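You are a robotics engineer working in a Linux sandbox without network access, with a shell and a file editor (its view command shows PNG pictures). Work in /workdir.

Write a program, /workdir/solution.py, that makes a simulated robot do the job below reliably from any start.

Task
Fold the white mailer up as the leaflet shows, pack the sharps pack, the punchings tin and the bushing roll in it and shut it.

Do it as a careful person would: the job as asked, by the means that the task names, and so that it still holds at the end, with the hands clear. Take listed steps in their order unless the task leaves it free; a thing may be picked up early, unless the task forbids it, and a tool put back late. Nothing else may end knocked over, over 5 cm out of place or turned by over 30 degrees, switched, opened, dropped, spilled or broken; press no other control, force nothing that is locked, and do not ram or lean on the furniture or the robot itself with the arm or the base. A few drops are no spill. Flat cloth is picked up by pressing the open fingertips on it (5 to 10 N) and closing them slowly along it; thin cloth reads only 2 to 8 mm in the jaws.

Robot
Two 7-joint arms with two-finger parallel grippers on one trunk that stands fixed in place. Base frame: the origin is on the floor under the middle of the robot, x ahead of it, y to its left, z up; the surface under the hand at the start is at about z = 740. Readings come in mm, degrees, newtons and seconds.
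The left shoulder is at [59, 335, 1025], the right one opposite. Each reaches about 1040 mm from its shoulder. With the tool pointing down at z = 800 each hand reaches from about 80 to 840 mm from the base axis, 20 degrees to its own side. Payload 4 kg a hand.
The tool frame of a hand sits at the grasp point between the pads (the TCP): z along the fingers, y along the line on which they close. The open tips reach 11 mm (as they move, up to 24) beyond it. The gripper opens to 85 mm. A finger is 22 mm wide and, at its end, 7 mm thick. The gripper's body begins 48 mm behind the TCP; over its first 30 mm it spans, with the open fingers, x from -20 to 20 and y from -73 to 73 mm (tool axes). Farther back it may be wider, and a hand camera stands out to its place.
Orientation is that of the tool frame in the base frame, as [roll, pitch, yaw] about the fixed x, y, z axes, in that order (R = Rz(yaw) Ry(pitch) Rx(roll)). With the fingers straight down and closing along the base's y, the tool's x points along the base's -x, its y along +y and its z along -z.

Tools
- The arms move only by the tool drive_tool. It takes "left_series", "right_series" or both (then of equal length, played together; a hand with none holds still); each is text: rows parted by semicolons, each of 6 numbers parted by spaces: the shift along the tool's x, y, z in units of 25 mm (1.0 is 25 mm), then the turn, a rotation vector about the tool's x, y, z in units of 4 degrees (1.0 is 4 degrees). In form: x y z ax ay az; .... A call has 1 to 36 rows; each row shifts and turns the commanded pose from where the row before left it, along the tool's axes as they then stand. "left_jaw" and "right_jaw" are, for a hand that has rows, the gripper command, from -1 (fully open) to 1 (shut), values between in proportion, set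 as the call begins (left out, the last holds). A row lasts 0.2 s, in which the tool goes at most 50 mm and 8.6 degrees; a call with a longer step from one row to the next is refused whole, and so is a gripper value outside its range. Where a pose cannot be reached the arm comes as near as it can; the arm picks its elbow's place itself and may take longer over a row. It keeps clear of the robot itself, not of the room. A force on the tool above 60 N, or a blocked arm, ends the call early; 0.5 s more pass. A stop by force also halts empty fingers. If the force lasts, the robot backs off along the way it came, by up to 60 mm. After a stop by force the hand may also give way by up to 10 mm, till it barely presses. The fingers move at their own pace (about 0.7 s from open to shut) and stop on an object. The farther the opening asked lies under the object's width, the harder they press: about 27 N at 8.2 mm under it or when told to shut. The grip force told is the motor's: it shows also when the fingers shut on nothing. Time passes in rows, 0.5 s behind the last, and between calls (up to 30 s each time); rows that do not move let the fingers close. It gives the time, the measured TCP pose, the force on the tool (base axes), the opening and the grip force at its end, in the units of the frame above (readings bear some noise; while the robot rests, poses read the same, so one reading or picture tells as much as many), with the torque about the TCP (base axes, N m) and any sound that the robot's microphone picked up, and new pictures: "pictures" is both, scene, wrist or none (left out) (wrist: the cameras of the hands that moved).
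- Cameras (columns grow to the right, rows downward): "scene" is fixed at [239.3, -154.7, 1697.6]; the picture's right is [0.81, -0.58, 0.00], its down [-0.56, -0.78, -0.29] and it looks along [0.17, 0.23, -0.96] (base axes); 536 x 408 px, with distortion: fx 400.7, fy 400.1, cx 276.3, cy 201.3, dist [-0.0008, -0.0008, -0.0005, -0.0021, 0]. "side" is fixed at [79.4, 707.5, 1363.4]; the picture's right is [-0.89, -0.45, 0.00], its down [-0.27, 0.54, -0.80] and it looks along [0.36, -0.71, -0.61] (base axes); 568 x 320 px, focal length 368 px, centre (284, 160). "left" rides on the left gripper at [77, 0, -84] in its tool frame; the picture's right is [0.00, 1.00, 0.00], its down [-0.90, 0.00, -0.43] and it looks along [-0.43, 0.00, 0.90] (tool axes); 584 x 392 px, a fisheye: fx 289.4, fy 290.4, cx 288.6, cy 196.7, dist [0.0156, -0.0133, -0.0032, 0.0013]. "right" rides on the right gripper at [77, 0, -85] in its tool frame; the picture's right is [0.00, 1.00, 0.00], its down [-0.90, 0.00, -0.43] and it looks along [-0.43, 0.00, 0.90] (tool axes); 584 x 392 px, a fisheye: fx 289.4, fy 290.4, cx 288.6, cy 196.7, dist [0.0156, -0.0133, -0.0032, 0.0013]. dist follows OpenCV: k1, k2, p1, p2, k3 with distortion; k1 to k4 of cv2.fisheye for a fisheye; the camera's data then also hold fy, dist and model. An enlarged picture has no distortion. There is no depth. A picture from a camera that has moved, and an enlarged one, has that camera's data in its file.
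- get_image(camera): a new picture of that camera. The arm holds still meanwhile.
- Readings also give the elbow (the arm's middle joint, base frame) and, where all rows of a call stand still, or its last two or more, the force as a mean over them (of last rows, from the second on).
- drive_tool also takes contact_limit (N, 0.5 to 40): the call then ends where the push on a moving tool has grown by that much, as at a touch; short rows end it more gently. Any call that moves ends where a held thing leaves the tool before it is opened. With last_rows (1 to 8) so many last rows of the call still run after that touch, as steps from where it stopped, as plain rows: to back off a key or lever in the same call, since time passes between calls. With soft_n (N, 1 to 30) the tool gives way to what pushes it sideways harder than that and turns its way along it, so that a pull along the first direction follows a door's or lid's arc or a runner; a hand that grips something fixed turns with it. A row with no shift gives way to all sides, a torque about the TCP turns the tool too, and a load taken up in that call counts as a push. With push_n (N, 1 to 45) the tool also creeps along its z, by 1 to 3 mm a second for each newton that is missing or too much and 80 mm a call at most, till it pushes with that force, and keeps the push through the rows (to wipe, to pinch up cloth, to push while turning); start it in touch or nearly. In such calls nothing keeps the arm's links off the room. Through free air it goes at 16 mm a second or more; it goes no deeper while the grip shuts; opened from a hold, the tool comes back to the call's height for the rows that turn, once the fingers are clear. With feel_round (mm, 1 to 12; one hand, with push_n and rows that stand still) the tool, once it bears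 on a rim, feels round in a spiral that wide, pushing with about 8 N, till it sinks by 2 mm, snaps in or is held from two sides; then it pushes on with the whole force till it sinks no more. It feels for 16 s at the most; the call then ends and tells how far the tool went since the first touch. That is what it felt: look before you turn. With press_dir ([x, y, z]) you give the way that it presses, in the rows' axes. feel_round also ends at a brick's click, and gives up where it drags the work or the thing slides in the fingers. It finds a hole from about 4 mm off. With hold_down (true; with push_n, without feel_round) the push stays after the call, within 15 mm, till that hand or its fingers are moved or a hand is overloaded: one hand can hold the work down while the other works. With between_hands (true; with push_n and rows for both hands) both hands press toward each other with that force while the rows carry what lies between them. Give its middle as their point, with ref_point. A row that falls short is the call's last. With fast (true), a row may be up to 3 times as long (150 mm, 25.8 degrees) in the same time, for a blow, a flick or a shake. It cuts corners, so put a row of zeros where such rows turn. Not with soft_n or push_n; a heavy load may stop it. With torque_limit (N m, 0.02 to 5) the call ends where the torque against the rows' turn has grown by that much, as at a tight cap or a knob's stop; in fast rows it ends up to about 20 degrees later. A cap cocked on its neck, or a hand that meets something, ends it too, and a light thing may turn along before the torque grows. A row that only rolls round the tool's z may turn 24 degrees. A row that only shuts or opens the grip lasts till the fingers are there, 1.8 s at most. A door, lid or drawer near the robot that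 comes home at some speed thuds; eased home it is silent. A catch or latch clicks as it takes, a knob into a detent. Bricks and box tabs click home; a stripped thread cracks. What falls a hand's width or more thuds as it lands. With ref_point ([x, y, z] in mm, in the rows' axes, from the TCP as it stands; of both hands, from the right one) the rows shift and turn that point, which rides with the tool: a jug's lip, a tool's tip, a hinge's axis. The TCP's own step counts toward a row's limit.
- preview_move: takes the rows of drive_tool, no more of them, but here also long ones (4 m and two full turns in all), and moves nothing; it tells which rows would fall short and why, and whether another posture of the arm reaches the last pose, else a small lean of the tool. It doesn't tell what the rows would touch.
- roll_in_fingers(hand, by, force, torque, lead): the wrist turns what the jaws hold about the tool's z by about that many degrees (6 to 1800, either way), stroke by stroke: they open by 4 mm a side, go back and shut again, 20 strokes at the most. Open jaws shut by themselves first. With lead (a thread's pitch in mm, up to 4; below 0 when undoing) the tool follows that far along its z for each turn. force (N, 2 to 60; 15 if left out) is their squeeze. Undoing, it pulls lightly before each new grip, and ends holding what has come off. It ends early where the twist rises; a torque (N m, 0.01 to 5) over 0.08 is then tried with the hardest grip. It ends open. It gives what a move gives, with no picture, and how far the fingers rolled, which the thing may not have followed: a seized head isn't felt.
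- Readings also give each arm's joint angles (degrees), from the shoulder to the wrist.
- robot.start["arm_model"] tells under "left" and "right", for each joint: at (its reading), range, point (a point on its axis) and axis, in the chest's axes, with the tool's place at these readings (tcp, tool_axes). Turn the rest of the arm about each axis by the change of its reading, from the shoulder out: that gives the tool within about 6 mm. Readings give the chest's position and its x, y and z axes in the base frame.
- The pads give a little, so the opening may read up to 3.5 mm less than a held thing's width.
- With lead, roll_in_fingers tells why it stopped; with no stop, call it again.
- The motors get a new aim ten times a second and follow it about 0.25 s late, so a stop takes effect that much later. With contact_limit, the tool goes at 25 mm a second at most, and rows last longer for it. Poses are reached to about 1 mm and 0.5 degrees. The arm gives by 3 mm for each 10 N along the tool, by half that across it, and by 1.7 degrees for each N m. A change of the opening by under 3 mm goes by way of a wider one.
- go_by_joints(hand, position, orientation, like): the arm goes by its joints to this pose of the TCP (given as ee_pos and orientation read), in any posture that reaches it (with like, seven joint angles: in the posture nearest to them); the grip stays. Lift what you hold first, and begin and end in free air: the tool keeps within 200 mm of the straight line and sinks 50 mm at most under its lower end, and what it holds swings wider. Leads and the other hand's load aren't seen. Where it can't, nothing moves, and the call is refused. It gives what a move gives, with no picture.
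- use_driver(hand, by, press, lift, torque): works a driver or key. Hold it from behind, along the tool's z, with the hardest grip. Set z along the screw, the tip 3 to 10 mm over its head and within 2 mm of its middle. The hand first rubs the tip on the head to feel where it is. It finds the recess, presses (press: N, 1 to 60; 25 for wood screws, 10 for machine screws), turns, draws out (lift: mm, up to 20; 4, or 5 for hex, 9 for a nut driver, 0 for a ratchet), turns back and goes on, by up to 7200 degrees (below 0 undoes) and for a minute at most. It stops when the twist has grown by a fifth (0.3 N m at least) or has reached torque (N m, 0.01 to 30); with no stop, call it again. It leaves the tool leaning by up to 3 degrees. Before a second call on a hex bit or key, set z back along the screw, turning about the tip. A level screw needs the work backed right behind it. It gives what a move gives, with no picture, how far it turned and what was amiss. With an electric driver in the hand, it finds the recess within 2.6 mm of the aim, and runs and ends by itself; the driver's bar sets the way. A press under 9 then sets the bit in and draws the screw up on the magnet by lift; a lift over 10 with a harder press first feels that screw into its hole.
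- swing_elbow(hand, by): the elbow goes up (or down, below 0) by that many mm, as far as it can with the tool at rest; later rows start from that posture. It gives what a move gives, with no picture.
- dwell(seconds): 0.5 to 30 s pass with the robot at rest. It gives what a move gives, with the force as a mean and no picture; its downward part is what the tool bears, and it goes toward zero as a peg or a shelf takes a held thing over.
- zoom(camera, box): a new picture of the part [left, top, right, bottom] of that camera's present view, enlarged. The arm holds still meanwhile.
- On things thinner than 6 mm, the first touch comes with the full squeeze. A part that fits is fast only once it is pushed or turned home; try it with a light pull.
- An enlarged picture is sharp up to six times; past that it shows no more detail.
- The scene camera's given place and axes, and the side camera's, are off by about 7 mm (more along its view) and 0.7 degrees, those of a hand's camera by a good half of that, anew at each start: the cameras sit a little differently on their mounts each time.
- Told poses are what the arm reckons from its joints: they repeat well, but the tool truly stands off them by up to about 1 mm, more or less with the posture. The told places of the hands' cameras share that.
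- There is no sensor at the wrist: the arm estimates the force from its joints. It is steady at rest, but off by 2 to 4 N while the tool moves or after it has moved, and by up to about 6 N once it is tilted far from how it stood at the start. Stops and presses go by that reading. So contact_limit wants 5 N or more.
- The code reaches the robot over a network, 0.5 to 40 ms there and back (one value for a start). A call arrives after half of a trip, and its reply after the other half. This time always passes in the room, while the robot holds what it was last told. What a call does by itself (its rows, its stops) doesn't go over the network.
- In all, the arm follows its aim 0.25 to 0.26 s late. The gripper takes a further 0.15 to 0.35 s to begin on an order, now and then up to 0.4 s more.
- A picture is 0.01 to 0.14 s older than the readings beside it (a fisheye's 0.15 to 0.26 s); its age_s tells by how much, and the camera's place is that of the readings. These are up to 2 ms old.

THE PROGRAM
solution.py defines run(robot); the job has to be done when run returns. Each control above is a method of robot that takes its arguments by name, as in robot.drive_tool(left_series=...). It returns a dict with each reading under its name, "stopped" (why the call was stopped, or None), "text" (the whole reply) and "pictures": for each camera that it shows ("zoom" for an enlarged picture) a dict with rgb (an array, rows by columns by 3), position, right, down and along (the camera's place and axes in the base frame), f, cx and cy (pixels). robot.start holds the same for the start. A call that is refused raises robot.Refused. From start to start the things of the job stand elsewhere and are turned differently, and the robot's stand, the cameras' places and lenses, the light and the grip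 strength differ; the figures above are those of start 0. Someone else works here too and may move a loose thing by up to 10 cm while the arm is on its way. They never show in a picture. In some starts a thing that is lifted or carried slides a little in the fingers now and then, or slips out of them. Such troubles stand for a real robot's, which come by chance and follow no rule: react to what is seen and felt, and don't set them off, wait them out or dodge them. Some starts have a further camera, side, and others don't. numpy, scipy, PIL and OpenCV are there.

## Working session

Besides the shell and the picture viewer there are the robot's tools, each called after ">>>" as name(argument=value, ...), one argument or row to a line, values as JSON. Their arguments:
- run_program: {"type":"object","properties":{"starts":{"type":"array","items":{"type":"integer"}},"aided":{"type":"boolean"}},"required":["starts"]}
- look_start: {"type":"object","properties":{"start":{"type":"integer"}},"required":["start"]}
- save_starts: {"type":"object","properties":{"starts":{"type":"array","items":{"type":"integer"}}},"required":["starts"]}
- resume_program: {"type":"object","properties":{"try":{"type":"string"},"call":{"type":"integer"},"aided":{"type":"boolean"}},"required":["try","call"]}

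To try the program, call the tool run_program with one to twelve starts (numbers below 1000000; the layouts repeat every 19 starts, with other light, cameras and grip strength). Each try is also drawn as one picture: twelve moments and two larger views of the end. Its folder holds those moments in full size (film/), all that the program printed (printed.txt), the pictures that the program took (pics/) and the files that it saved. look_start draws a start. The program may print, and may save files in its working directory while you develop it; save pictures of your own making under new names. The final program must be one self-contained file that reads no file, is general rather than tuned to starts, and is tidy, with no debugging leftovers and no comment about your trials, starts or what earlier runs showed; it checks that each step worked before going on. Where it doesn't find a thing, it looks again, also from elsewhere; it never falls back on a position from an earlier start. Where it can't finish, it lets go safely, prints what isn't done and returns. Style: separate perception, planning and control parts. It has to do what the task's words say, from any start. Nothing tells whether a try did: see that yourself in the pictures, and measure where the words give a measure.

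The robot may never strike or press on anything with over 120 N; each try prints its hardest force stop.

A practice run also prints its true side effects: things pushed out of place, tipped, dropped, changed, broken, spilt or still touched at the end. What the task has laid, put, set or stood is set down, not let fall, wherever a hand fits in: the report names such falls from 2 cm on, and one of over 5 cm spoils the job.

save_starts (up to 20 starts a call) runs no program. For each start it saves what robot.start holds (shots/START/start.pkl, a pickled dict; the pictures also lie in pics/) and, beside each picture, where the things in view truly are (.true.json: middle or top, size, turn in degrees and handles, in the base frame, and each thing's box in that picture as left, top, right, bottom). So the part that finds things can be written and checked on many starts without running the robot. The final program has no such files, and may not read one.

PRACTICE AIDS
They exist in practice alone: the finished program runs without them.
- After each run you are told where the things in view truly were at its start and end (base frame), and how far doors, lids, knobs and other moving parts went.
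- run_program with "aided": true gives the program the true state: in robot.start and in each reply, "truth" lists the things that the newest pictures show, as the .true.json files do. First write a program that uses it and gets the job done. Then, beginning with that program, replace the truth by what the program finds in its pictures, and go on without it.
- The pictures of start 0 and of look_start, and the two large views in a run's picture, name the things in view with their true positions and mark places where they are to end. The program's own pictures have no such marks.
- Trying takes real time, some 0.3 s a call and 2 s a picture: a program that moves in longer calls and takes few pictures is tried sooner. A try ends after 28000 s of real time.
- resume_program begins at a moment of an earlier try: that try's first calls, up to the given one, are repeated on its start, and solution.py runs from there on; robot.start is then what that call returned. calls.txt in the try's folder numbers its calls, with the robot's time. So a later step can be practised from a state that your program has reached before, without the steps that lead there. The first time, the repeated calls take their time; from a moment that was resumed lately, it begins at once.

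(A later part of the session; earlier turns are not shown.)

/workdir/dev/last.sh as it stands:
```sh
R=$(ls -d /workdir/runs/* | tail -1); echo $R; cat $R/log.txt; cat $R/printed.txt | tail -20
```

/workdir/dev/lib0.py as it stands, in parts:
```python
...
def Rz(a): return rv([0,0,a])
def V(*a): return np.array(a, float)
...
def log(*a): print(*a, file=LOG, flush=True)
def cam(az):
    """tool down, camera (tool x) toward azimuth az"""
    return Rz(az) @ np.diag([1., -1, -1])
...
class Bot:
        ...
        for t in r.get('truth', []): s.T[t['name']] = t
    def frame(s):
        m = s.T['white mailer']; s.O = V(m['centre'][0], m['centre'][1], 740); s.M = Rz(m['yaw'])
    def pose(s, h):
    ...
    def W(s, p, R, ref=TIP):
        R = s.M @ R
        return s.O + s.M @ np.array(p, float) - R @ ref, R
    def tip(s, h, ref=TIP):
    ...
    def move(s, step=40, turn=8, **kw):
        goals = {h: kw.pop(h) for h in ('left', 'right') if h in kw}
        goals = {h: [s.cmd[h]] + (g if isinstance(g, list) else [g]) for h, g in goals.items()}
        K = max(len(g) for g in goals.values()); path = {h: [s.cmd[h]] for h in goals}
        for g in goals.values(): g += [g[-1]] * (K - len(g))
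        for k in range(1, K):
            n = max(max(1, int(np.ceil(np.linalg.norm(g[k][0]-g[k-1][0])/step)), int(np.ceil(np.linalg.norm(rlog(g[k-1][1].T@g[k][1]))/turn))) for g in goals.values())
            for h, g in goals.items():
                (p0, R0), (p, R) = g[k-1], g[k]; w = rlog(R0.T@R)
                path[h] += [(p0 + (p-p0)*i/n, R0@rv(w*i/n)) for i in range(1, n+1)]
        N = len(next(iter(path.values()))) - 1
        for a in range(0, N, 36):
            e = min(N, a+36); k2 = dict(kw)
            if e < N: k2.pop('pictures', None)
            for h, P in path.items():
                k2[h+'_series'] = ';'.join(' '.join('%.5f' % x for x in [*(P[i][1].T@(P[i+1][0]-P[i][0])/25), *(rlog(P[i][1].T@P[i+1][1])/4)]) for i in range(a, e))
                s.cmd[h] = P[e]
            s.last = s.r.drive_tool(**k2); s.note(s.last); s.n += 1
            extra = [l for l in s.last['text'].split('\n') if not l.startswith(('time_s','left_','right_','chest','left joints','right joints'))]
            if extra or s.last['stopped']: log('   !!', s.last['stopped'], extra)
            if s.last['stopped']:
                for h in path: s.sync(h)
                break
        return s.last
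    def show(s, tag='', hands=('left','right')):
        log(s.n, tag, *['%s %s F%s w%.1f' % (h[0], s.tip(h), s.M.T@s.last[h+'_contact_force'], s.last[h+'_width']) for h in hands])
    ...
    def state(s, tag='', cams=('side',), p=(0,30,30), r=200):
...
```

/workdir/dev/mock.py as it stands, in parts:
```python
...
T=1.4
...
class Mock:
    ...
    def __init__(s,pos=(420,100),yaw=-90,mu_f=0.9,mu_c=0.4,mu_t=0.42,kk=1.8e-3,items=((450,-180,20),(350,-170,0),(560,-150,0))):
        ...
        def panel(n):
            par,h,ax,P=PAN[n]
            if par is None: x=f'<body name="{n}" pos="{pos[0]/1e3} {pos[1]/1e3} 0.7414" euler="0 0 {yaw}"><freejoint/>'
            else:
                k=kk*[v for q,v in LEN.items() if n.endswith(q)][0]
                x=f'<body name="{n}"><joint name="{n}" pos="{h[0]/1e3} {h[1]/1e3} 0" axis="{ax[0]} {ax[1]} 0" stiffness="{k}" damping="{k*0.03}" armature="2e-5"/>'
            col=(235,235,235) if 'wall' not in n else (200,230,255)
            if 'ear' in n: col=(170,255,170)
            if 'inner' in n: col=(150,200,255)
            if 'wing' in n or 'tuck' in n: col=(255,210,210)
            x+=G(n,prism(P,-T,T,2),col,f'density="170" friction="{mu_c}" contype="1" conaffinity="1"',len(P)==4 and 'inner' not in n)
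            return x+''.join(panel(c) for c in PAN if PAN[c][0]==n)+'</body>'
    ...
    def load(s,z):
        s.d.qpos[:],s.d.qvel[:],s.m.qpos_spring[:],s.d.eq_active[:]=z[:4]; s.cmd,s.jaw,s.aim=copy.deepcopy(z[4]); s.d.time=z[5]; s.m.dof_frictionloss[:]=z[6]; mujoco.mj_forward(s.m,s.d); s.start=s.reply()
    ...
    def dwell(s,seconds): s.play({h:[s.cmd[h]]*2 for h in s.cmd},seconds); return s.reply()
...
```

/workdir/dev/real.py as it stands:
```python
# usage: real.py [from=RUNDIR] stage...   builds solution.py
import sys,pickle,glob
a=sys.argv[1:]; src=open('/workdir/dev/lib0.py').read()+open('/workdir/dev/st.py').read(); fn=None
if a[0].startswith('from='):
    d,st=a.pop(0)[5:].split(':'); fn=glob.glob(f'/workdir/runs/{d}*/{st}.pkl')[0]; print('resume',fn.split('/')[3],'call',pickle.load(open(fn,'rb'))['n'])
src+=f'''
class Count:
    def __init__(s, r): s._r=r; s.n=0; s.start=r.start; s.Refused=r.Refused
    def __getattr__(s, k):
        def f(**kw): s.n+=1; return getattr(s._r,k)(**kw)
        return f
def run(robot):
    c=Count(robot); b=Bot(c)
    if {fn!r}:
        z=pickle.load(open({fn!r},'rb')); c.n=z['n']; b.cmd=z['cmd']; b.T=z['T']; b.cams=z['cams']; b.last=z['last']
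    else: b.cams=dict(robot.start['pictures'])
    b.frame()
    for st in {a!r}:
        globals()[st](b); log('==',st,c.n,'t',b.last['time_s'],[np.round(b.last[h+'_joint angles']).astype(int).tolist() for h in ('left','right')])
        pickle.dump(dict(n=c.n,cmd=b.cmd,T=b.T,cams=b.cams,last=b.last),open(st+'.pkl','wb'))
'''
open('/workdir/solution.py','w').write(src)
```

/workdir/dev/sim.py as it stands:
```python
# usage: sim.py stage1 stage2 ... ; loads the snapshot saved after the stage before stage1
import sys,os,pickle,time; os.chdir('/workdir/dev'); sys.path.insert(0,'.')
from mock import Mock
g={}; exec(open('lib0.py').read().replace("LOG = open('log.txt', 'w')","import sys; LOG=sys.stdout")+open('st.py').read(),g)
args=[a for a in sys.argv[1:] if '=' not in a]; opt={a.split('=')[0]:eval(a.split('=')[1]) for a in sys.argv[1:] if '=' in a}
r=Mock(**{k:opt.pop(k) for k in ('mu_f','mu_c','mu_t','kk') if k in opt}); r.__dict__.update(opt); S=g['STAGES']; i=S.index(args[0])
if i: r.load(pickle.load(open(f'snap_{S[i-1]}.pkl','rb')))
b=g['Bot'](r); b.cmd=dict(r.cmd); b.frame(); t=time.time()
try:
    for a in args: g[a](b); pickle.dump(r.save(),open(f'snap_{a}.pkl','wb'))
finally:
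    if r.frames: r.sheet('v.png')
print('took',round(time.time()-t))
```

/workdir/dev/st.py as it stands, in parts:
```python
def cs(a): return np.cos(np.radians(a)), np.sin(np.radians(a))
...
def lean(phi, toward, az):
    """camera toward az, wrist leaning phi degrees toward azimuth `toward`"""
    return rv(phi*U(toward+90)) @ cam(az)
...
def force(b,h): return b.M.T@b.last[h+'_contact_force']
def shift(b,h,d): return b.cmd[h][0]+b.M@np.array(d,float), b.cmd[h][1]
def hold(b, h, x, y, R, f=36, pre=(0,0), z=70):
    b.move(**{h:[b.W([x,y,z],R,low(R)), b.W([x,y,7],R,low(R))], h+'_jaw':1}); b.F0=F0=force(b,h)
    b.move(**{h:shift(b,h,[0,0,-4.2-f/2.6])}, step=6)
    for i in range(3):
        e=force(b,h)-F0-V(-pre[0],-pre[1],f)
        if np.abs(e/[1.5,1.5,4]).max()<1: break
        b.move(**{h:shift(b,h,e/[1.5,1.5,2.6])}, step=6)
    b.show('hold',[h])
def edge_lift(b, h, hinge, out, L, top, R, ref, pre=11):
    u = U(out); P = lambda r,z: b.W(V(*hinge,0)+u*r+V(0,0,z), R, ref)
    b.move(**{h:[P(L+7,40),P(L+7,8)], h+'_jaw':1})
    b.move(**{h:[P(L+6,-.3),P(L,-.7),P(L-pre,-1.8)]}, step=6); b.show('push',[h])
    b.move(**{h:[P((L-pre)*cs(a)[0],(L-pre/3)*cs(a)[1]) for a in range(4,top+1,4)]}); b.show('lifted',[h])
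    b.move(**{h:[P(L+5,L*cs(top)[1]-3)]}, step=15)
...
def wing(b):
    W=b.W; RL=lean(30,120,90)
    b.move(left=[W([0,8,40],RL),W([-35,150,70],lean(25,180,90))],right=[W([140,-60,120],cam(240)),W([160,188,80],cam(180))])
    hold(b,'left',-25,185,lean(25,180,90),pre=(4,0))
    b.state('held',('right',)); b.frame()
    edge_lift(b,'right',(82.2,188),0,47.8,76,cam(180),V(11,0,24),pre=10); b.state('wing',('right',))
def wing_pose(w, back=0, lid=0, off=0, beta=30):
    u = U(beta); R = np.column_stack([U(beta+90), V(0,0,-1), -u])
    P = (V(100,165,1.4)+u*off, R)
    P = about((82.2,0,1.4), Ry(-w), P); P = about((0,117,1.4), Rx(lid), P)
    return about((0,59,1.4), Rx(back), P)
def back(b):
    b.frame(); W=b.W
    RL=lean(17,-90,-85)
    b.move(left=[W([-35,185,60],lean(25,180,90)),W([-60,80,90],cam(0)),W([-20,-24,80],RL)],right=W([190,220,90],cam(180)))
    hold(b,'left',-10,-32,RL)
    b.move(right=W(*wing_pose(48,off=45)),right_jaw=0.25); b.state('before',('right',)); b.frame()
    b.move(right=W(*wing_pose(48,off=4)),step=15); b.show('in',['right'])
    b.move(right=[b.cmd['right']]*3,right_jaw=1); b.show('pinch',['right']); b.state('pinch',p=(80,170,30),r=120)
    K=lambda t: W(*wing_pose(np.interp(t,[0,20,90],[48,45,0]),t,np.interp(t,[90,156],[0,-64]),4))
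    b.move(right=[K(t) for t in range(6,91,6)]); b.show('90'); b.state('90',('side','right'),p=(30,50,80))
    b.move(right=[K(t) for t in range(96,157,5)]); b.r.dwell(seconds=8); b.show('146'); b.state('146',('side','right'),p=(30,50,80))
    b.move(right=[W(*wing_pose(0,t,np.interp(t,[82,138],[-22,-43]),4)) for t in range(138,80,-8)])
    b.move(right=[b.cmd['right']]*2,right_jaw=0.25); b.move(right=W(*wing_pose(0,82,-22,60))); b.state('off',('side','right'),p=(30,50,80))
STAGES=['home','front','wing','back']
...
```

```bash
cd /workdir && python - <<'E'
s=open('dev/st.py').read()
s=s.replace("beta=30","beta=10").replace("V(100,165,1.4)","V(100,172,1.4)")
s=s.replace("b.F0=F0=force(b,h)","F0=force(b,h); b.cmd[h+'0']=b.cmd[h]")
s=s.replace("def edge_lift","""def release(b,h,z=70):
    b.move(**{h:b.cmd[h+'0']},step=8); b.move(**{h:shift(b,h,[0,0,z])})
def edge_lift""")
s=s.replace("b.move(left=[W([0,8,40],RL),W([-35,150,70],lean(25,180,90))]","release(b,'left'); b.move(left=[W([-35,150,70],lean(25,180,90))]")
s=s.replace("b.move(left=[W([-35,185,60],lean(25,180,90)),W([-60,80,90]","release(b,'left'); b.move(left=[W([-60,80,90]")
open('dev/st.py','w').write(s)
s=open('dev/lib0.py').read()
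s=s.replace("            if s.last['stopped']:\n                for h","            if 'out of reach' in s.last['text']: raise SystemExit\n            if s.last['stopped']:\n                for h")
open('dev/lib0.py','w').write(s)
s=open('dev/sim.py').read()
s=s.replace("b.cmd=dict(r.cmd);","b.cmd=pickle.load(open(f'cmd_{S[i-1]}.pkl','rb')) if i else dict(r.cmd);").replace("g[a](b);","g[a](b); pickle.dump(b.cmd,open(f'cmd_{a}.pkl','wb'));")
open('dev/sim.py','w').write(s)
s=open('dev/real.py').read()
s=s.replace("        globals()[st](b); log(","        try: globals()[st](b)\n        except SystemExit: log(b.last['left_joint angles'],b.last['right_joint angles']); return\n        log(")
open('dev/real.py','w').write(s)
E
python dev/sim.py home front wing back | grep -E '#|!!' | tail -4; python dev/real.py from=013:home front wing back
```

```text
31 # pinch t64 [419.0, 98.5, 741.4] -89.7 0 F=81 Rw=48
32 # 90 t67 [418.7, 98.7, 741.4] -89.7 0 F=80 B=85 lid=5
33 # 146 t78 [418.3, 100.7, 741.4] -89.5 0 F=77 B=141 lid=-48 LBe=-4 RBe=-4
36 # off t82 [418.1, 100.3, 741.4] -89.7 0 F=75 B=73 lid=-20 Rw=18
resume 013_start1 call 2
```

>>> resume_program(
  try="013_start1",
  call=2,
  aided=true,
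)

```text
start 1: the program ran to its end; ended at 99 s after 58 calls; force stops 0; side effects: spares mailer is still touched; picture: runs/018_start1/film.png
truly, at the start (base frame, mm): white mailer middle [436.0, 151.0, 741.0], turned -84.0 degrees; sharps pack middle [722.0, -103.0, 748.0], turned 150.0 degrees; white mailer inside top [440.0, 151.0, 743.0], turned -84.0 degrees; punchings tin middle [446.0, -136.0, 749.0], turned -146.0 degrees; bushing roll middle [598.0, -12.0, 748.0], turned -139.0 degrees; white mailer left back ear middle [509.0, 275.0, 741.0], turned to 0.0 degrees (shut 90.0, open 0.0); white mailer back wall middle [523.0, 160.0, 741.0], turned to -0.0 degrees (shut 90.0, open 0.0); white mailer left outer wall middle [422.0, 273.0, 741.0], turned to -0.0 degrees (shut 90.0, open 0.0); white mailer left lid wing middle [599.0, 272.0, 741.0], turned to 0.0 degrees (shut 90.0, open 0.0); white mailer left wall top middle [419.0, 305.0, 741.0], turned to 0.0 degrees (shut 90.0, open 0.0); white mailer lid middle [609.0, 170.0, 741.0], turned to -0.0 degrees (shut 90.0, open 0.0); white mailer left inner wall middle [416.0, 336.0, 741.0], turned to 0.0 degrees (shut 90.0, open 0.0); care kit case middle [517.0, -295.0, 754.0], turned -90.0 degrees; white mailer left front ear middle [337.0, 257.0, 741.0], turned to -0.0 degrees (shut 90.0, open 0.0); white mailer front wall middle [348.0, 141.0, 741.0], turned to 0.0 degrees (shut 90.0, open 0.0); white mailer right back ear middle [534.0, 45.0, 741.0], turned to 0.0 degrees (shut 90.0, open 0.0)
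truly, at the end (base frame, mm): white mailer middle [434.0, 151.0, 741.0], turned -84.0 degrees; sharps pack middle [722.0, -103.0, 748.0], turned 150.0 degrees; white mailer inside top [438.0, 151.0, 743.0], turned -84.0 degrees; punchings tin middle [446.0, -136.0, 749.0], turned -146.0 degrees; bushing roll middle [598.0, -12.0, 748.0], turned -139.0 degrees; white mailer front wall middle [374.0, 145.0, 770.0], turned to 87.6 degrees (shut 90.0, open 0.0); white mailer right lid wing middle [542.0, 58.0, 850.0], turned to 12.3 degrees (shut 90.0, open 0.0); white mailer back wall middle [498.0, 157.0, 770.0], turned to 81.0 degrees (shut 90.0, open 0.0); white mailer left front ear middle [355.0, 258.0, 769.0], turned to -16.1 degrees (shut 90.0, open 0.0); white mailer right back ear middle [517.0, 44.0, 768.0], turned to -18.1 degrees (shut 90.0, open 0.0); white mailer left outer wall middle [422.0, 273.0, 741.0], turned to 0.0 degrees (shut 90.0, open 0.0); white mailer right front ear middle [379.0, 29.0, 769.0], turned to -16.1 degrees (shut 90.0, open 0.0); white mailer right outer wall middle [447.0, 29.0, 742.0], turned to 0.1 degrees (shut 90.0, open 0.0); white mailer left back ear middle [494.0, 272.0, 768.0], turned to -18.1 degrees (shut 90.0, open 0.0); white mailer lid middle [535.0, 161.0, 846.0], turned to -25.6 degrees (shut 90.0, open 0.0); white mailer left wall top middle [418.0, 305.0, 742.0], turned to -0.0 degrees (shut 90.0, open 0.0)
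truly, parts that move: white mailer left back ear turns from 90 (shut) to 0 (open) degrees: 0 at the start, -18.1 to 0.1 on the way, -18.1 at the end; white mailer back wall turns from 90 (shut) to 0 (open) degrees: -0 at the start, -0 to 149.7 on the way, 81 at the end; white mailer left outer wall turns from 90 (shut) to 0 (open) degrees: -0 at the start, -0 to -0 on the way, 0 at the end; white mailer left lid wing turns from 90 (shut) to 0 (open) degrees: 0 at the start, 0 to 0.3 on the way, 0.3 at the end; white mailer left wall top turns from 90 (shut) to 0 (open) degrees: 0 at the start, 0 to 0 on the way, -0 at the end; white mailer lid turns from 90 (shut) to 0 (open) degrees: -0 at the start, -56.8 to 3.5 on the way, -25.6 at the end; white mailer left inner wall turns from 90 (shut) to 0 (open) degrees: 0 at the start, 0 to 0 on the way, -0 at the end; white mailer left front ear turns from 90 (shut) to 0 (open) degrees: -0 at the start, -36.3 to -0 on the way, -16.1 at the end
```

```bash
cd /workdir && sh dev/last.sh | tail -n +10
```

```text
== front 22 t 43.4 [[0, 53, -16, 91, -11, 58, -10], [30, 53, -54, 87, 46, 63, 92]]
27 hold l [-18.  185.8   2.8] F[-2.6 -0.6 34.2] w0.0
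28 # held  [436.0, 151.0, 742.0] -84.0 0 
30 push r [141.2 188.4  -0.3] F[12.8 -2.8  5.3] w0.0
31 lifted r [104.  188.4  48.1] F[ 4.4 -0.7  6.4] w0.0
33 # wing  [436.0, 151.0, 742.0] -84.0 0 Rw=36
== wing 36 t 62.4 [[-12, 55, -21, 86, -14, 38, 6], [22, 68, -33, 42, 31, 76, 52]]
40 hold l [ -7.3 -21.3   5.3] F[ 0.4  0.7 34. ] w0.0
42 # before  [435.0, 151.0, 741.0] -84.0 0 F=88 LFe=-16 RFe=-16 Rw=36
43 in r [ 97.2 172.6  16.8] F[-1.2  0.   0.6] w31.9
44 pinch r [ 96.9 172.8  18.5] F[-2.5 -0.5  1.6] w3.2
45 # pinch  [435.0, 151.0, 741.0] -84.0 0 F=88 LFe=-16 RFe=-16 Rw=47
46 90 l [ -7.  -21.    5.4] F[-0.8 -0.5 35.1] w0.0 r [105.9  60.7 116. ] F[0.  2.  1.2] w2.9
48 # 90  [434.0, 151.0, 741.0] -84.0 0 F=88 B=87 lid=3 LFe=-16 RFe=-16
49 146 l [ -7.  -21.    5.4] F[-0.4  0.  35.4] w0.0 r [105.9   6.1  91.7] F[-0.7  2.6 19.4] w3.2
51 # 146  [434.0, 151.0, 741.0] -84.0 0 F=88 B=150 lid=-57 LFe=-16 RFe=-16 RBe=-40
56 # off  [434.0, 151.0, 741.0] -84.0 0 F=88 B=81 lid=-26 LFe=-16 LBe=-18 RFe=-16 RBe=-18 Rw=12
== back 60 t 99.4 [[20, 38, -22, 132, 94, 25, 42], [-32, 105, -89, 79, 23, 53, 58]]
```

View /workdir/runs/018_start1/film.png

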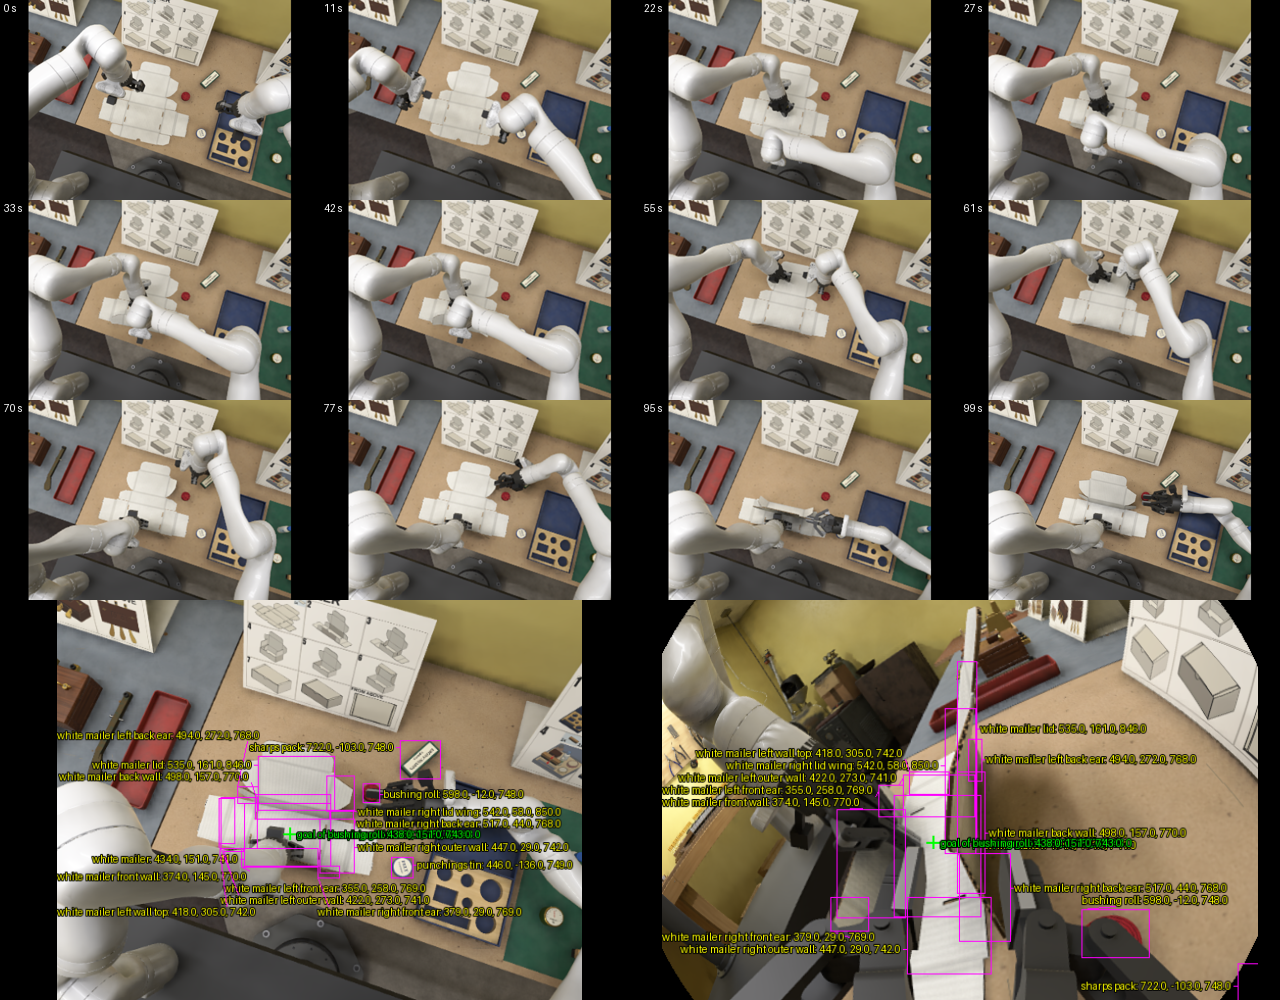

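```bash
cd /workdir && python - <<'E'
s=open('dev/mock.py').read()
s=s.replace('armature="2e-5"/>','armature="2e-5" solreffriction="0.002 1" solimpfriction="0.9999 0.9999 0.001"/>')
open('dev/mock.py','w').write(s)
s=open('dev/lib0.py').read()
s=s.replace('''    def frame(s):
        m = s.T['white mailer']; s.O = V(m['centre'][0], m['centre'][1], 740); s.M = Rz(m['yaw'])''','''    sg = 1
    def frame(s, sg=None):
        s.sg = sg or s.sg; s.A, s.H = ('right','left')[::s.sg]
        m = s.T['white mailer']; s.O = V(m['centre'][0], m['centre'][1], 740); s.M = Rz(m['yaw'])@np.diag([s.sg,1,1])''')
s=s.replace("return s.O + s.M @ np.array(p, float) - R @ ref, R","return s.O + s.M @ np.array(p, float) - R @ ref, R@np.diag([1,s.sg,1])")
s=s.replace("        goals = {h: kw.pop(h) for h in ('left', 'right') if h in kw}","        kw = {{'w':s.A,'h':s.H,'wj':s.A+'_jaw','hj':s.H+'_jaw'}.get(k,k): (float(np.clip(1-v/42.5,-1,1)) if k in ('wj','hj') else v) for k,v in kw.items()}\n        goals = {h: kw.pop(h) for h in ('left', 'right') if h in kw}")
open('dev/lib0.py','w').write(s)
s=open('dev/st.py').read()
s=s[:s.index('STAGES=')]
s=s.replace("np.interp(t,[82,138],[-22,-43]),4)) for t in range(138,80,-8)]","np.interp(t,[90,138],[-32,-50]),4)) for t in range(138,89,-8)]").replace("wing_pose(0,82,-22,60)","wing_pose(0,90,-32,60)")
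s+='''def ear(b, t, top=157):
    """t=-1 front, +1 back"""
    W=b.W; R=lean(66 if t>0 else 15,0,180); w=34; z=8 if t>0 else 22
    def P(x,y,w=w,dz=0):   # leading corner of the inner finger's pad; y measured inward from the wall
        lead=V(11,0,24-drop(w)) if t<0 else V(11,0,24-drop(w))
        return W([90+x,t*(59-y+w/2),z+dz+22*abs(R[2,0])],R,lead)
    arc=lambda a,r: P(r*cs(a)[0]+1.4*cs(a)[1], r*cs(a)[1]-(9 if a<80 else 0))
    if t>0: b.move(w=[P(110,-32,dz=70),P(70,-32,dz=10),P(38,-32)],wj=w)
    else: b.move(w=[P(38,-38,dz=60),P(38,-38)],wj=w)
    b.move(w=[arc(a,r) for a,r in ((-15,39),(10,38),(35,37),(55,36),(75,35),(90,27))]+[P(-10,28),P(-30,30)],step=12); b.show('swept'); b.state('swept',(b.A,))
    y=30*np.tan(np.radians(180-top))+1.5; w2=y+1.4
    b.move(w=[P(-30,y,w2)]); b.move(w=[P(-30,y,w2)]*2,wj=w2); b.r.dwell(seconds=4); b.show('pinch'); b.state('pinch',(b.A,))
    b.move(w=[P(-30,y,w2)]*2,wj=w); b.move(w=[P(-28,32),P(-10,33),P(0,33),P(25,33),P(80,30,dz=60)],step=15); b.state('ear',(b.A,))
def drop(w): return 57.2-np.sqrt(57.5**2-(w/2-5.7)**2)
def side_hold(b,pre=(0,0)):
    RL=lean(30,180,0); b.move(h=b.W([-50,-5,110],RL),hj=0); hold(b,b.H,-25,0,RL,pre=pre)
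def earsR(b):
    b.frame(1); release(b,'left',90); side_hold(b); b.state('held',('side',)); b.frame()
    ear(b,1); b.move(w=b.W([190,-40,110],lean(30,0,180))); ear(b,-1)
def swap(b,sg):
    release(b,b.H,100); b.frame(sg); b.move(w=b.W([190,-40,110],lean(30,0,180))); side_hold(b); b.state('held',(b.A,)); b.frame()
def earsL(b):
    b.frame(1); swap(b,-1); ear(b,-1); ear(b,1)
def lift(b):
    b.move(w=b.W([230,0,90],cam(180)),wj=0)
    edge_lift(b,b.A,(155,0),0,57.4,80,cam(180),V(11,0,24),pre=7); b.state('lift',(b.A,)); b.frame()
def chain(o,phi,r,n=0):
    """point r along the inner wall, n off its outer face's side"""
    d=lambda a: V(cs(a)[0],0,cs(a)[1])
    return V(93.2,0,1.4)+58*d(o)+6.9*d(o+phi/2)+r*d(o+phi)+n*d(o+phi-90)
AZ=270
def roll(b):
    W=b.W; w=52
    def A(p,tilt,w,out=0):
        R=lean(tilt,0,AZ); s=-np.sign(R[0,1]); return W(p,R,V(0,s*(w/2+out),24-drop(w)))
    b.move(w=[W([240,0,80],cam((180+AZ)/2)),A([222,0,60],0,w,7),A([218,0,12],0,w,7)],wj=w)
    K=[(0,34),(4,45),(12,55),(25,62)]
    b.move(w=[A(chain(o,p,54.3)-[0,0,13],0,w,9) for o,p in K],step=12); b.show('under'); b.state('under',(b.A,))
    K=[(35,63,0),(45,64,4),(55,65,8),(65,66,12),(75,67,16),(85,68,20),(90,74,25)]
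    b.move(w=[A(chain(o,p,42,1.4),t,w,7) for o,p,t in K],step=15); b.show('up'); b.state('up',(b.A,'side'))
    b.move(w=[A(chain(90,p,35,1.4),t,w) for p,t in ((82,28),(92,28),(100,24))],step=15); b.show('flat'); b.state('flat',(b.A,'side'))
    for p,t in ((112,16),(124,8),(136,2),(148,0),(160,0),(172,0)):
        c=chain(90,p,36,1.4); w=(94.6-c[0])/cs(t)[0]
        b.move(w=[A(c,t,w)]*2,wj=w); b.show('r%d'%p,[b.A])
        if p in (124,148): b.state(str(p),(b.A,))
    b.move(w=[A([84.9,0,22],0,9.7)]*3,wj=0); b.show('shut'); b.state('shut',(b.A,'side'))
    b.move(w=[b.cmd[b.A]]*3,wj=30); b.move(w=shift(b,b.A,[0,0,80])); b.state('off',(b.A,'side'))
def liftL(b): b.frame(-1); lift(b)
def rollL(b): b.frame(-1); roll(b)
def liftR(b): b.frame(-1); b.move(w=b.W([150,-20,130],lean(20,0,200))); swap(b,1); lift(b)
def rollR(b): b.frame(1); roll(b)
STAGES=['home','front','wing','back','earsR','earsL','liftL','rollL','liftR','rollR']
'''
open('dev/st.py','w').write(s)
E
python dev/sim.py home front wing back | grep -E '#|!!' | tail -1;  python dev/sim.py earsR "centre=(60,20,60)" "views=((-50,35),(-90,3),(-90,89))" span=330
```

```text
36 # off t82 [418.3, 100.1, 741.4] -89.8 0 F=83 B=81 lid=-26 Rw=18
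7 hold l [-15.2   0.    8.2] F[-1.4  0.  36.4] w-1.3
7 # held t91 [418.3, 99.9, 741.4] -89.8 0 F=83 B=81 lid=-26 Rw=18
   !! None ['body touch right/bushing roll']
   !! None ['body touch right-1/right back ear, right/sharps pack']
9 swept l [-15.3  -0.    8.2] F[-1.2 -0.  36.3] w-1.3 r [65.6 47.3 16.5] F[ 4.5  1.7 -0.7] w34.3
9 # swept t97 [418.2, 99.9, 741.4] -89.8 0 F=83 B=84 lid=-23 RBe=134 Rw=18
11 pinch l [-15.3  -0.    8.2] F[-1.2 -0.  36.3] w-1.3 r [65.7 53.6 19.6] F[3.6 1.4 2.8] w16.4
11 # pinch t102 [418.2, 100.3, 741.4] -89.7 0 F=83 B=88 lid=-22 RBe=156 Rw=18
   !! None ['body touch right/sharps pack']
13 # ear t106 [417.8, 100.0, 741.4] -89.9 0 F=83 B=81 lid=-23 RBe=91 Rw=18
   !! None ['body touch right1/right front ear']
16 swept l [-14.9  -0.3   8.2] F[-0.6 -0.3 36. ] w-1.3 r [ 73.9 -46.8  23.2] F[ 4.5 -1.1 -0.9] w34.1
16 # swept t112 [418.0, 100.1, 741.4] -90.0 0 F=87 B=81 lid=-23 RFe=132 RBe=91 Rw=18
18 pinch l [-14.9  -0.2   8.2] F[-0.6 -0.3 36. ] w-1.3 r [ 71.9 -52.9  25.9] F[ 2.  -0.5  3. ] w16.3
18 # pinch t118 [418.0, 100.2, 741.4] -90.0 0 F=90 B=81 lid=-23 RFe=155 RBe=91 Rw=18
20 # ear t122 [418.1, 100.2, 741.4] -90.0 0 F=83 B=81 lid=-23 RFe=90 RBe=91 Rw=18
took 6
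```

View /workdir/dev/v.png

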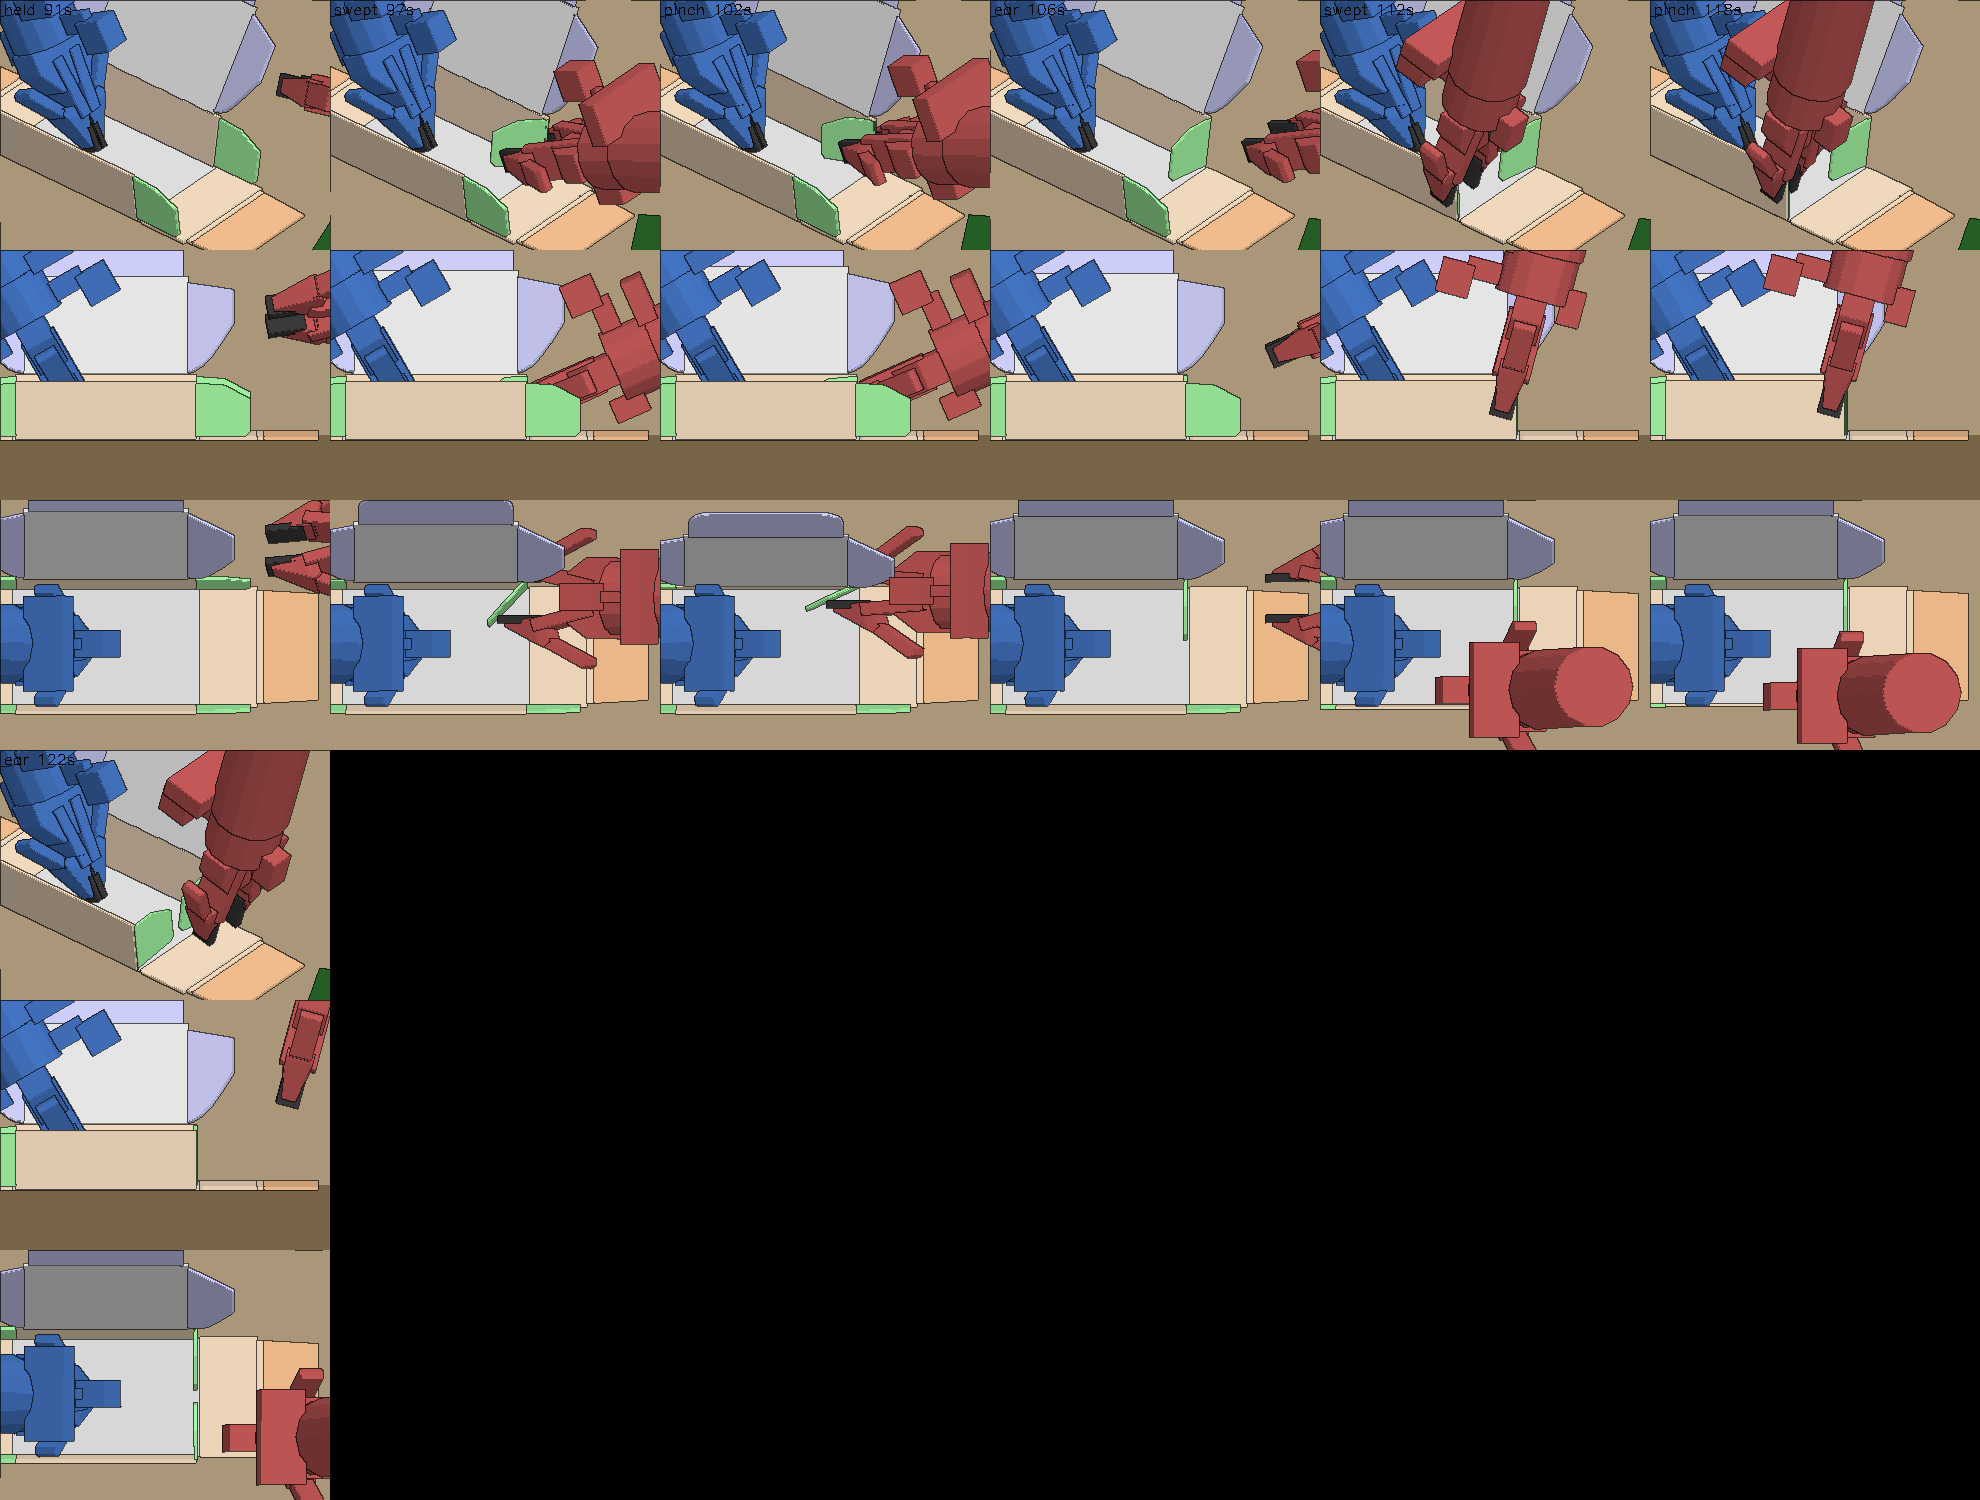

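```bash
cd /workdir && sed -i 's/z=8 if t>0 else 22/z=18 if t>0 else 22/' dev/st.py && python dev/sim.py earsR earsL | grep -E '# ear|!!'; python dev/sim.py liftL rollL "centre=(-90,0,60)" "views=((-120,35),(-90,3))" span=330
```

```text
   !! None ['body touch right-1/right back ear']
13 # ear t106 [418.1, 100.2, 741.4] -89.7 0 F=83 B=81 lid=-23 RBe=91 Rw=18
   !! None ['body touch right1/right front ear']
20 # ear t122 [418.3, 100.4, 741.4] -89.8 0 F=83 B=80 lid=-23 RFe=90 RBe=91 Rw=18
   !! None ['body touch left-1/left front ear']
34 # ear t145 [418.5, 100.7, 741.4] -89.8 0 F=83 B=80 lid=-23 LFe=91 RFe=90 RBe=91 Rw=18
   !! None ['body touch left1/left back ear']
40 # ear t160 [418.3, 100.3, 741.4] -89.8 0 F=83 B=81 lid=-23 LFe=91 LBe=91 RFe=90 RBe=91 Rw=18
3 push l [223.4   0.    0. ] F[9.  0.  5.5] w-1.2
4 lifted l [179.4   0.   54.8] F[6.  0.  1.7] w-1.2
5 # lift t171 [418.3, 100.1, 741.4] -89.8 0 F=83 B=81 lid=-23 LFe=91 LBe=91 RFe=90 RBe=91 Lo=35 Lt=-13 Li=-17 Rw=18
   !! None ['body touch left-1/left inner wall']
7 under l [190.7  -0.   71.1] F[ 4.4 -0.   4.9] w51.8 r [-14.6  -0.    8.2] F[-1.  -0.1 36.2] w-1.3
7 # under t177 [418.4, 100.1, 741.4] -89.8 0 F=83 B=81 lid=-23 LFe=91 LBe=91 RFe=90 RBe=91 Lo=81 Lt=-15 Li=-23 Rw=18
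   !! None ['body touch left-1/left inner wall']
8 up l [78.4 -0.  61.2] F[ 1.7 -0.   1.6] w52.0 r [-14.6  -0.    8.2] F[-1.  -0.1 36.2] w-1.3
8 # up t180 [418.4, 100.1, 741.4] -89.8 0 F=83 B=81 lid=-23 LFe=91 LBe=91 RFe=90 RBe=91 Lo=90 Lt=44 Li=29 Rw=18
9 flat l [76.1 -0.  46.6] F[ 1.6 -0.   3.3] w52.1 r [-14.6  -0.    8.2] F[-1.  -0.  36.2] w-1.3
9 # flat t181 [418.4, 100.1, 741.4] -89.8 0 F=83 B=81 lid=-23 LFe=91 LBe=91 RFe=90 RBe=91 Lo=90 Lt=53 Li=44 Rw=18
10 r112 l [74.2 -0.  44.8] F[ 1.6 -0.   4.4] w42.8
11 r124 l [75.6 -0.  41.1] F[ 0.7 -0.   4.3] w38.7
11 # 124 t183 [418.4, 100.1, 741.4] -89.8 0 F=83 B=81 lid=-23 LFe=91 LBe=91 RFe=90 RBe=91 Lo=90 Lt=66 Li=55 Rw=18
12 r136 l [78.2  0.  37.4] F[0.8 0.  5.4] w34.1
13 r148 l [81.1  0.1 33.7] F[0.9 0.1 7.6] w28.7
13 # 148 t185 [418.4, 100.1, 741.4] -89.9 0 F=83 B=81 lid=-23 LFe=91 LBe=91 RFe=90 RBe=91 Lo=89 Lt=75 Li=71 Rw=18
14 r160 l [84.3  0.2 30.2] F[0.9 0.2 8.8] w22.4
15 r172 l [87.4  0.2 27.9] F[0.3 0.4 9.7] w15.5
   !! None ['sound: click']
16 shut l [90.1  0.8 26.1] F[ 0.8  1.2 11.5] w9.5 r [-14.4   0.    8.2] F[-0.7  0.  36.1] w-1.3
16 # shut t188 [418.7, 100.3, 741.4] -90.2 0 F=83 B=82 lid=-21 LFe=90 LBe=90 RFe=90 RBe=91 Lo=90 Lt=87 Li=93 Rw=19
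18 # off t190 [418.5, 100.3, 741.4] -90.2 0 F=83 B=82 lid=-20 LFe=90 LBe=89 RFe=90 RBe=91 Lo=89 Lt=88 Li=92 Rw=19
took 5
```

View /workdir/dev/v.png

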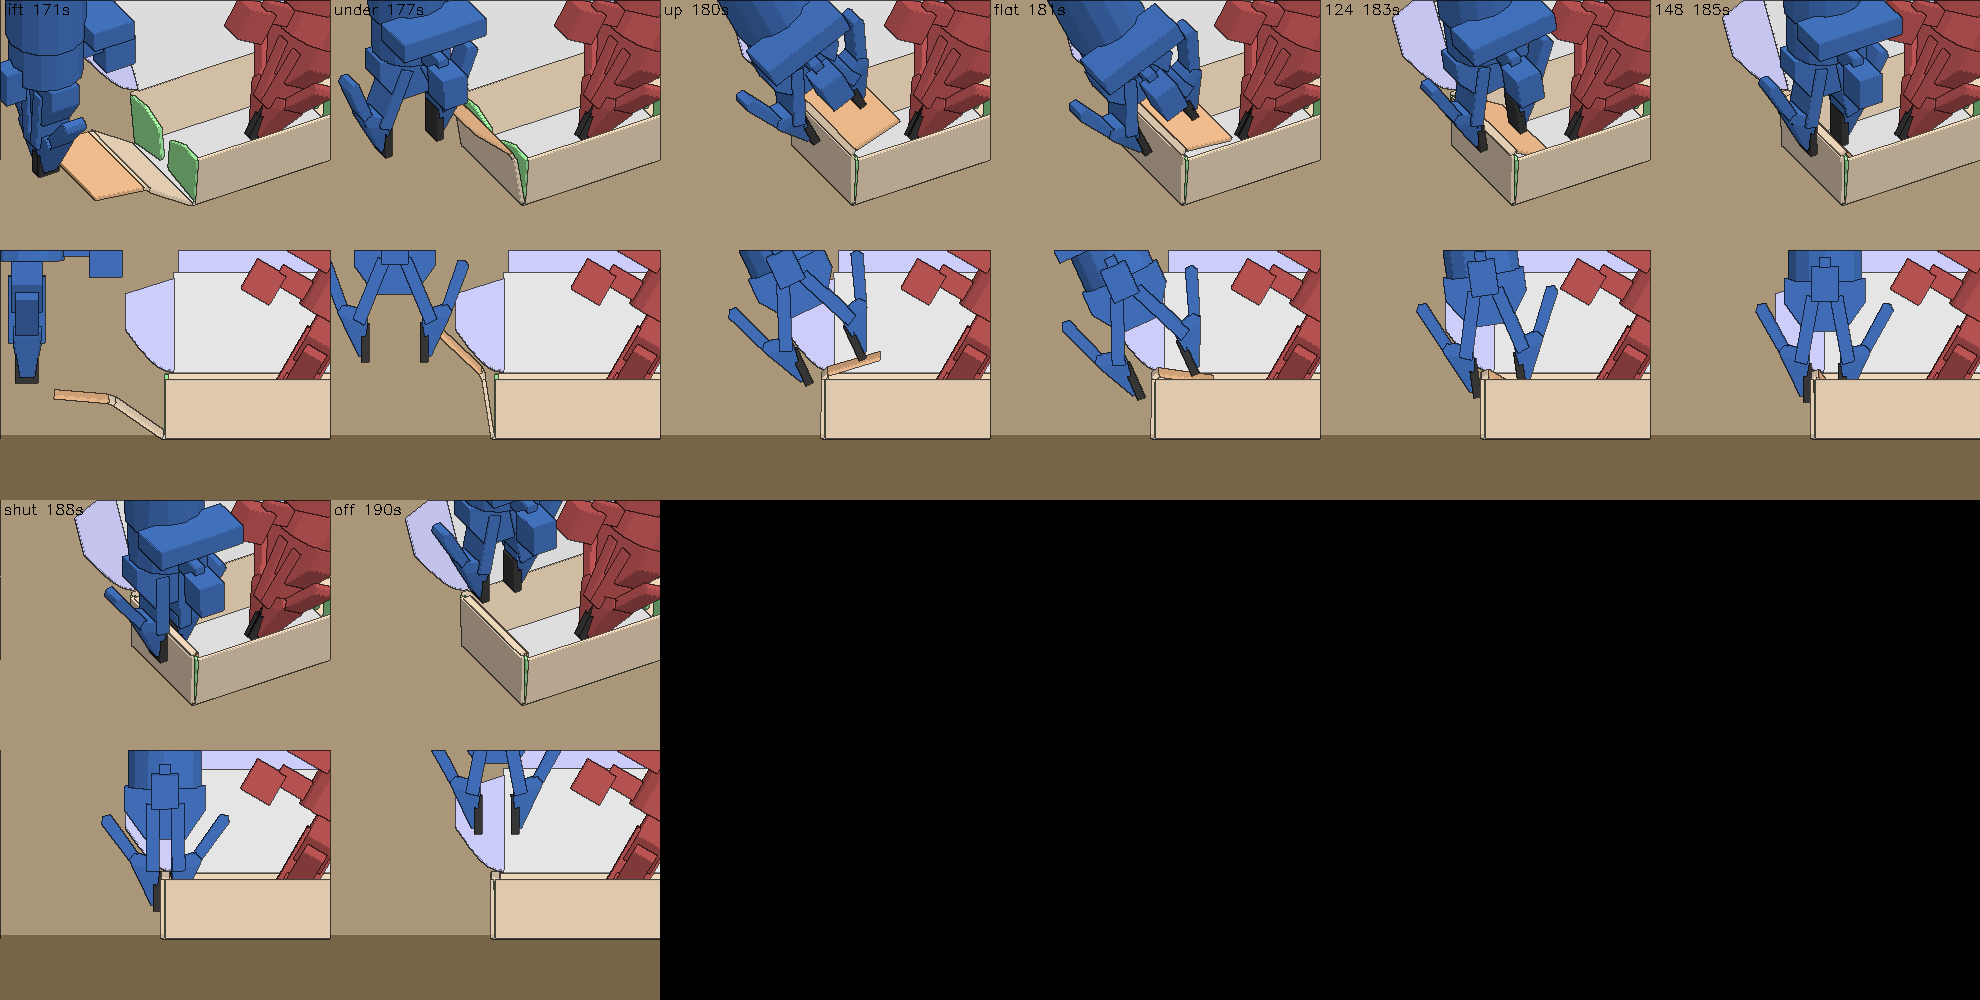

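```bash
cd /workdir && python dev/real.py from=018:wing back earsR earsL liftL rollL
```

```text
resume 018_start1 call 36
```

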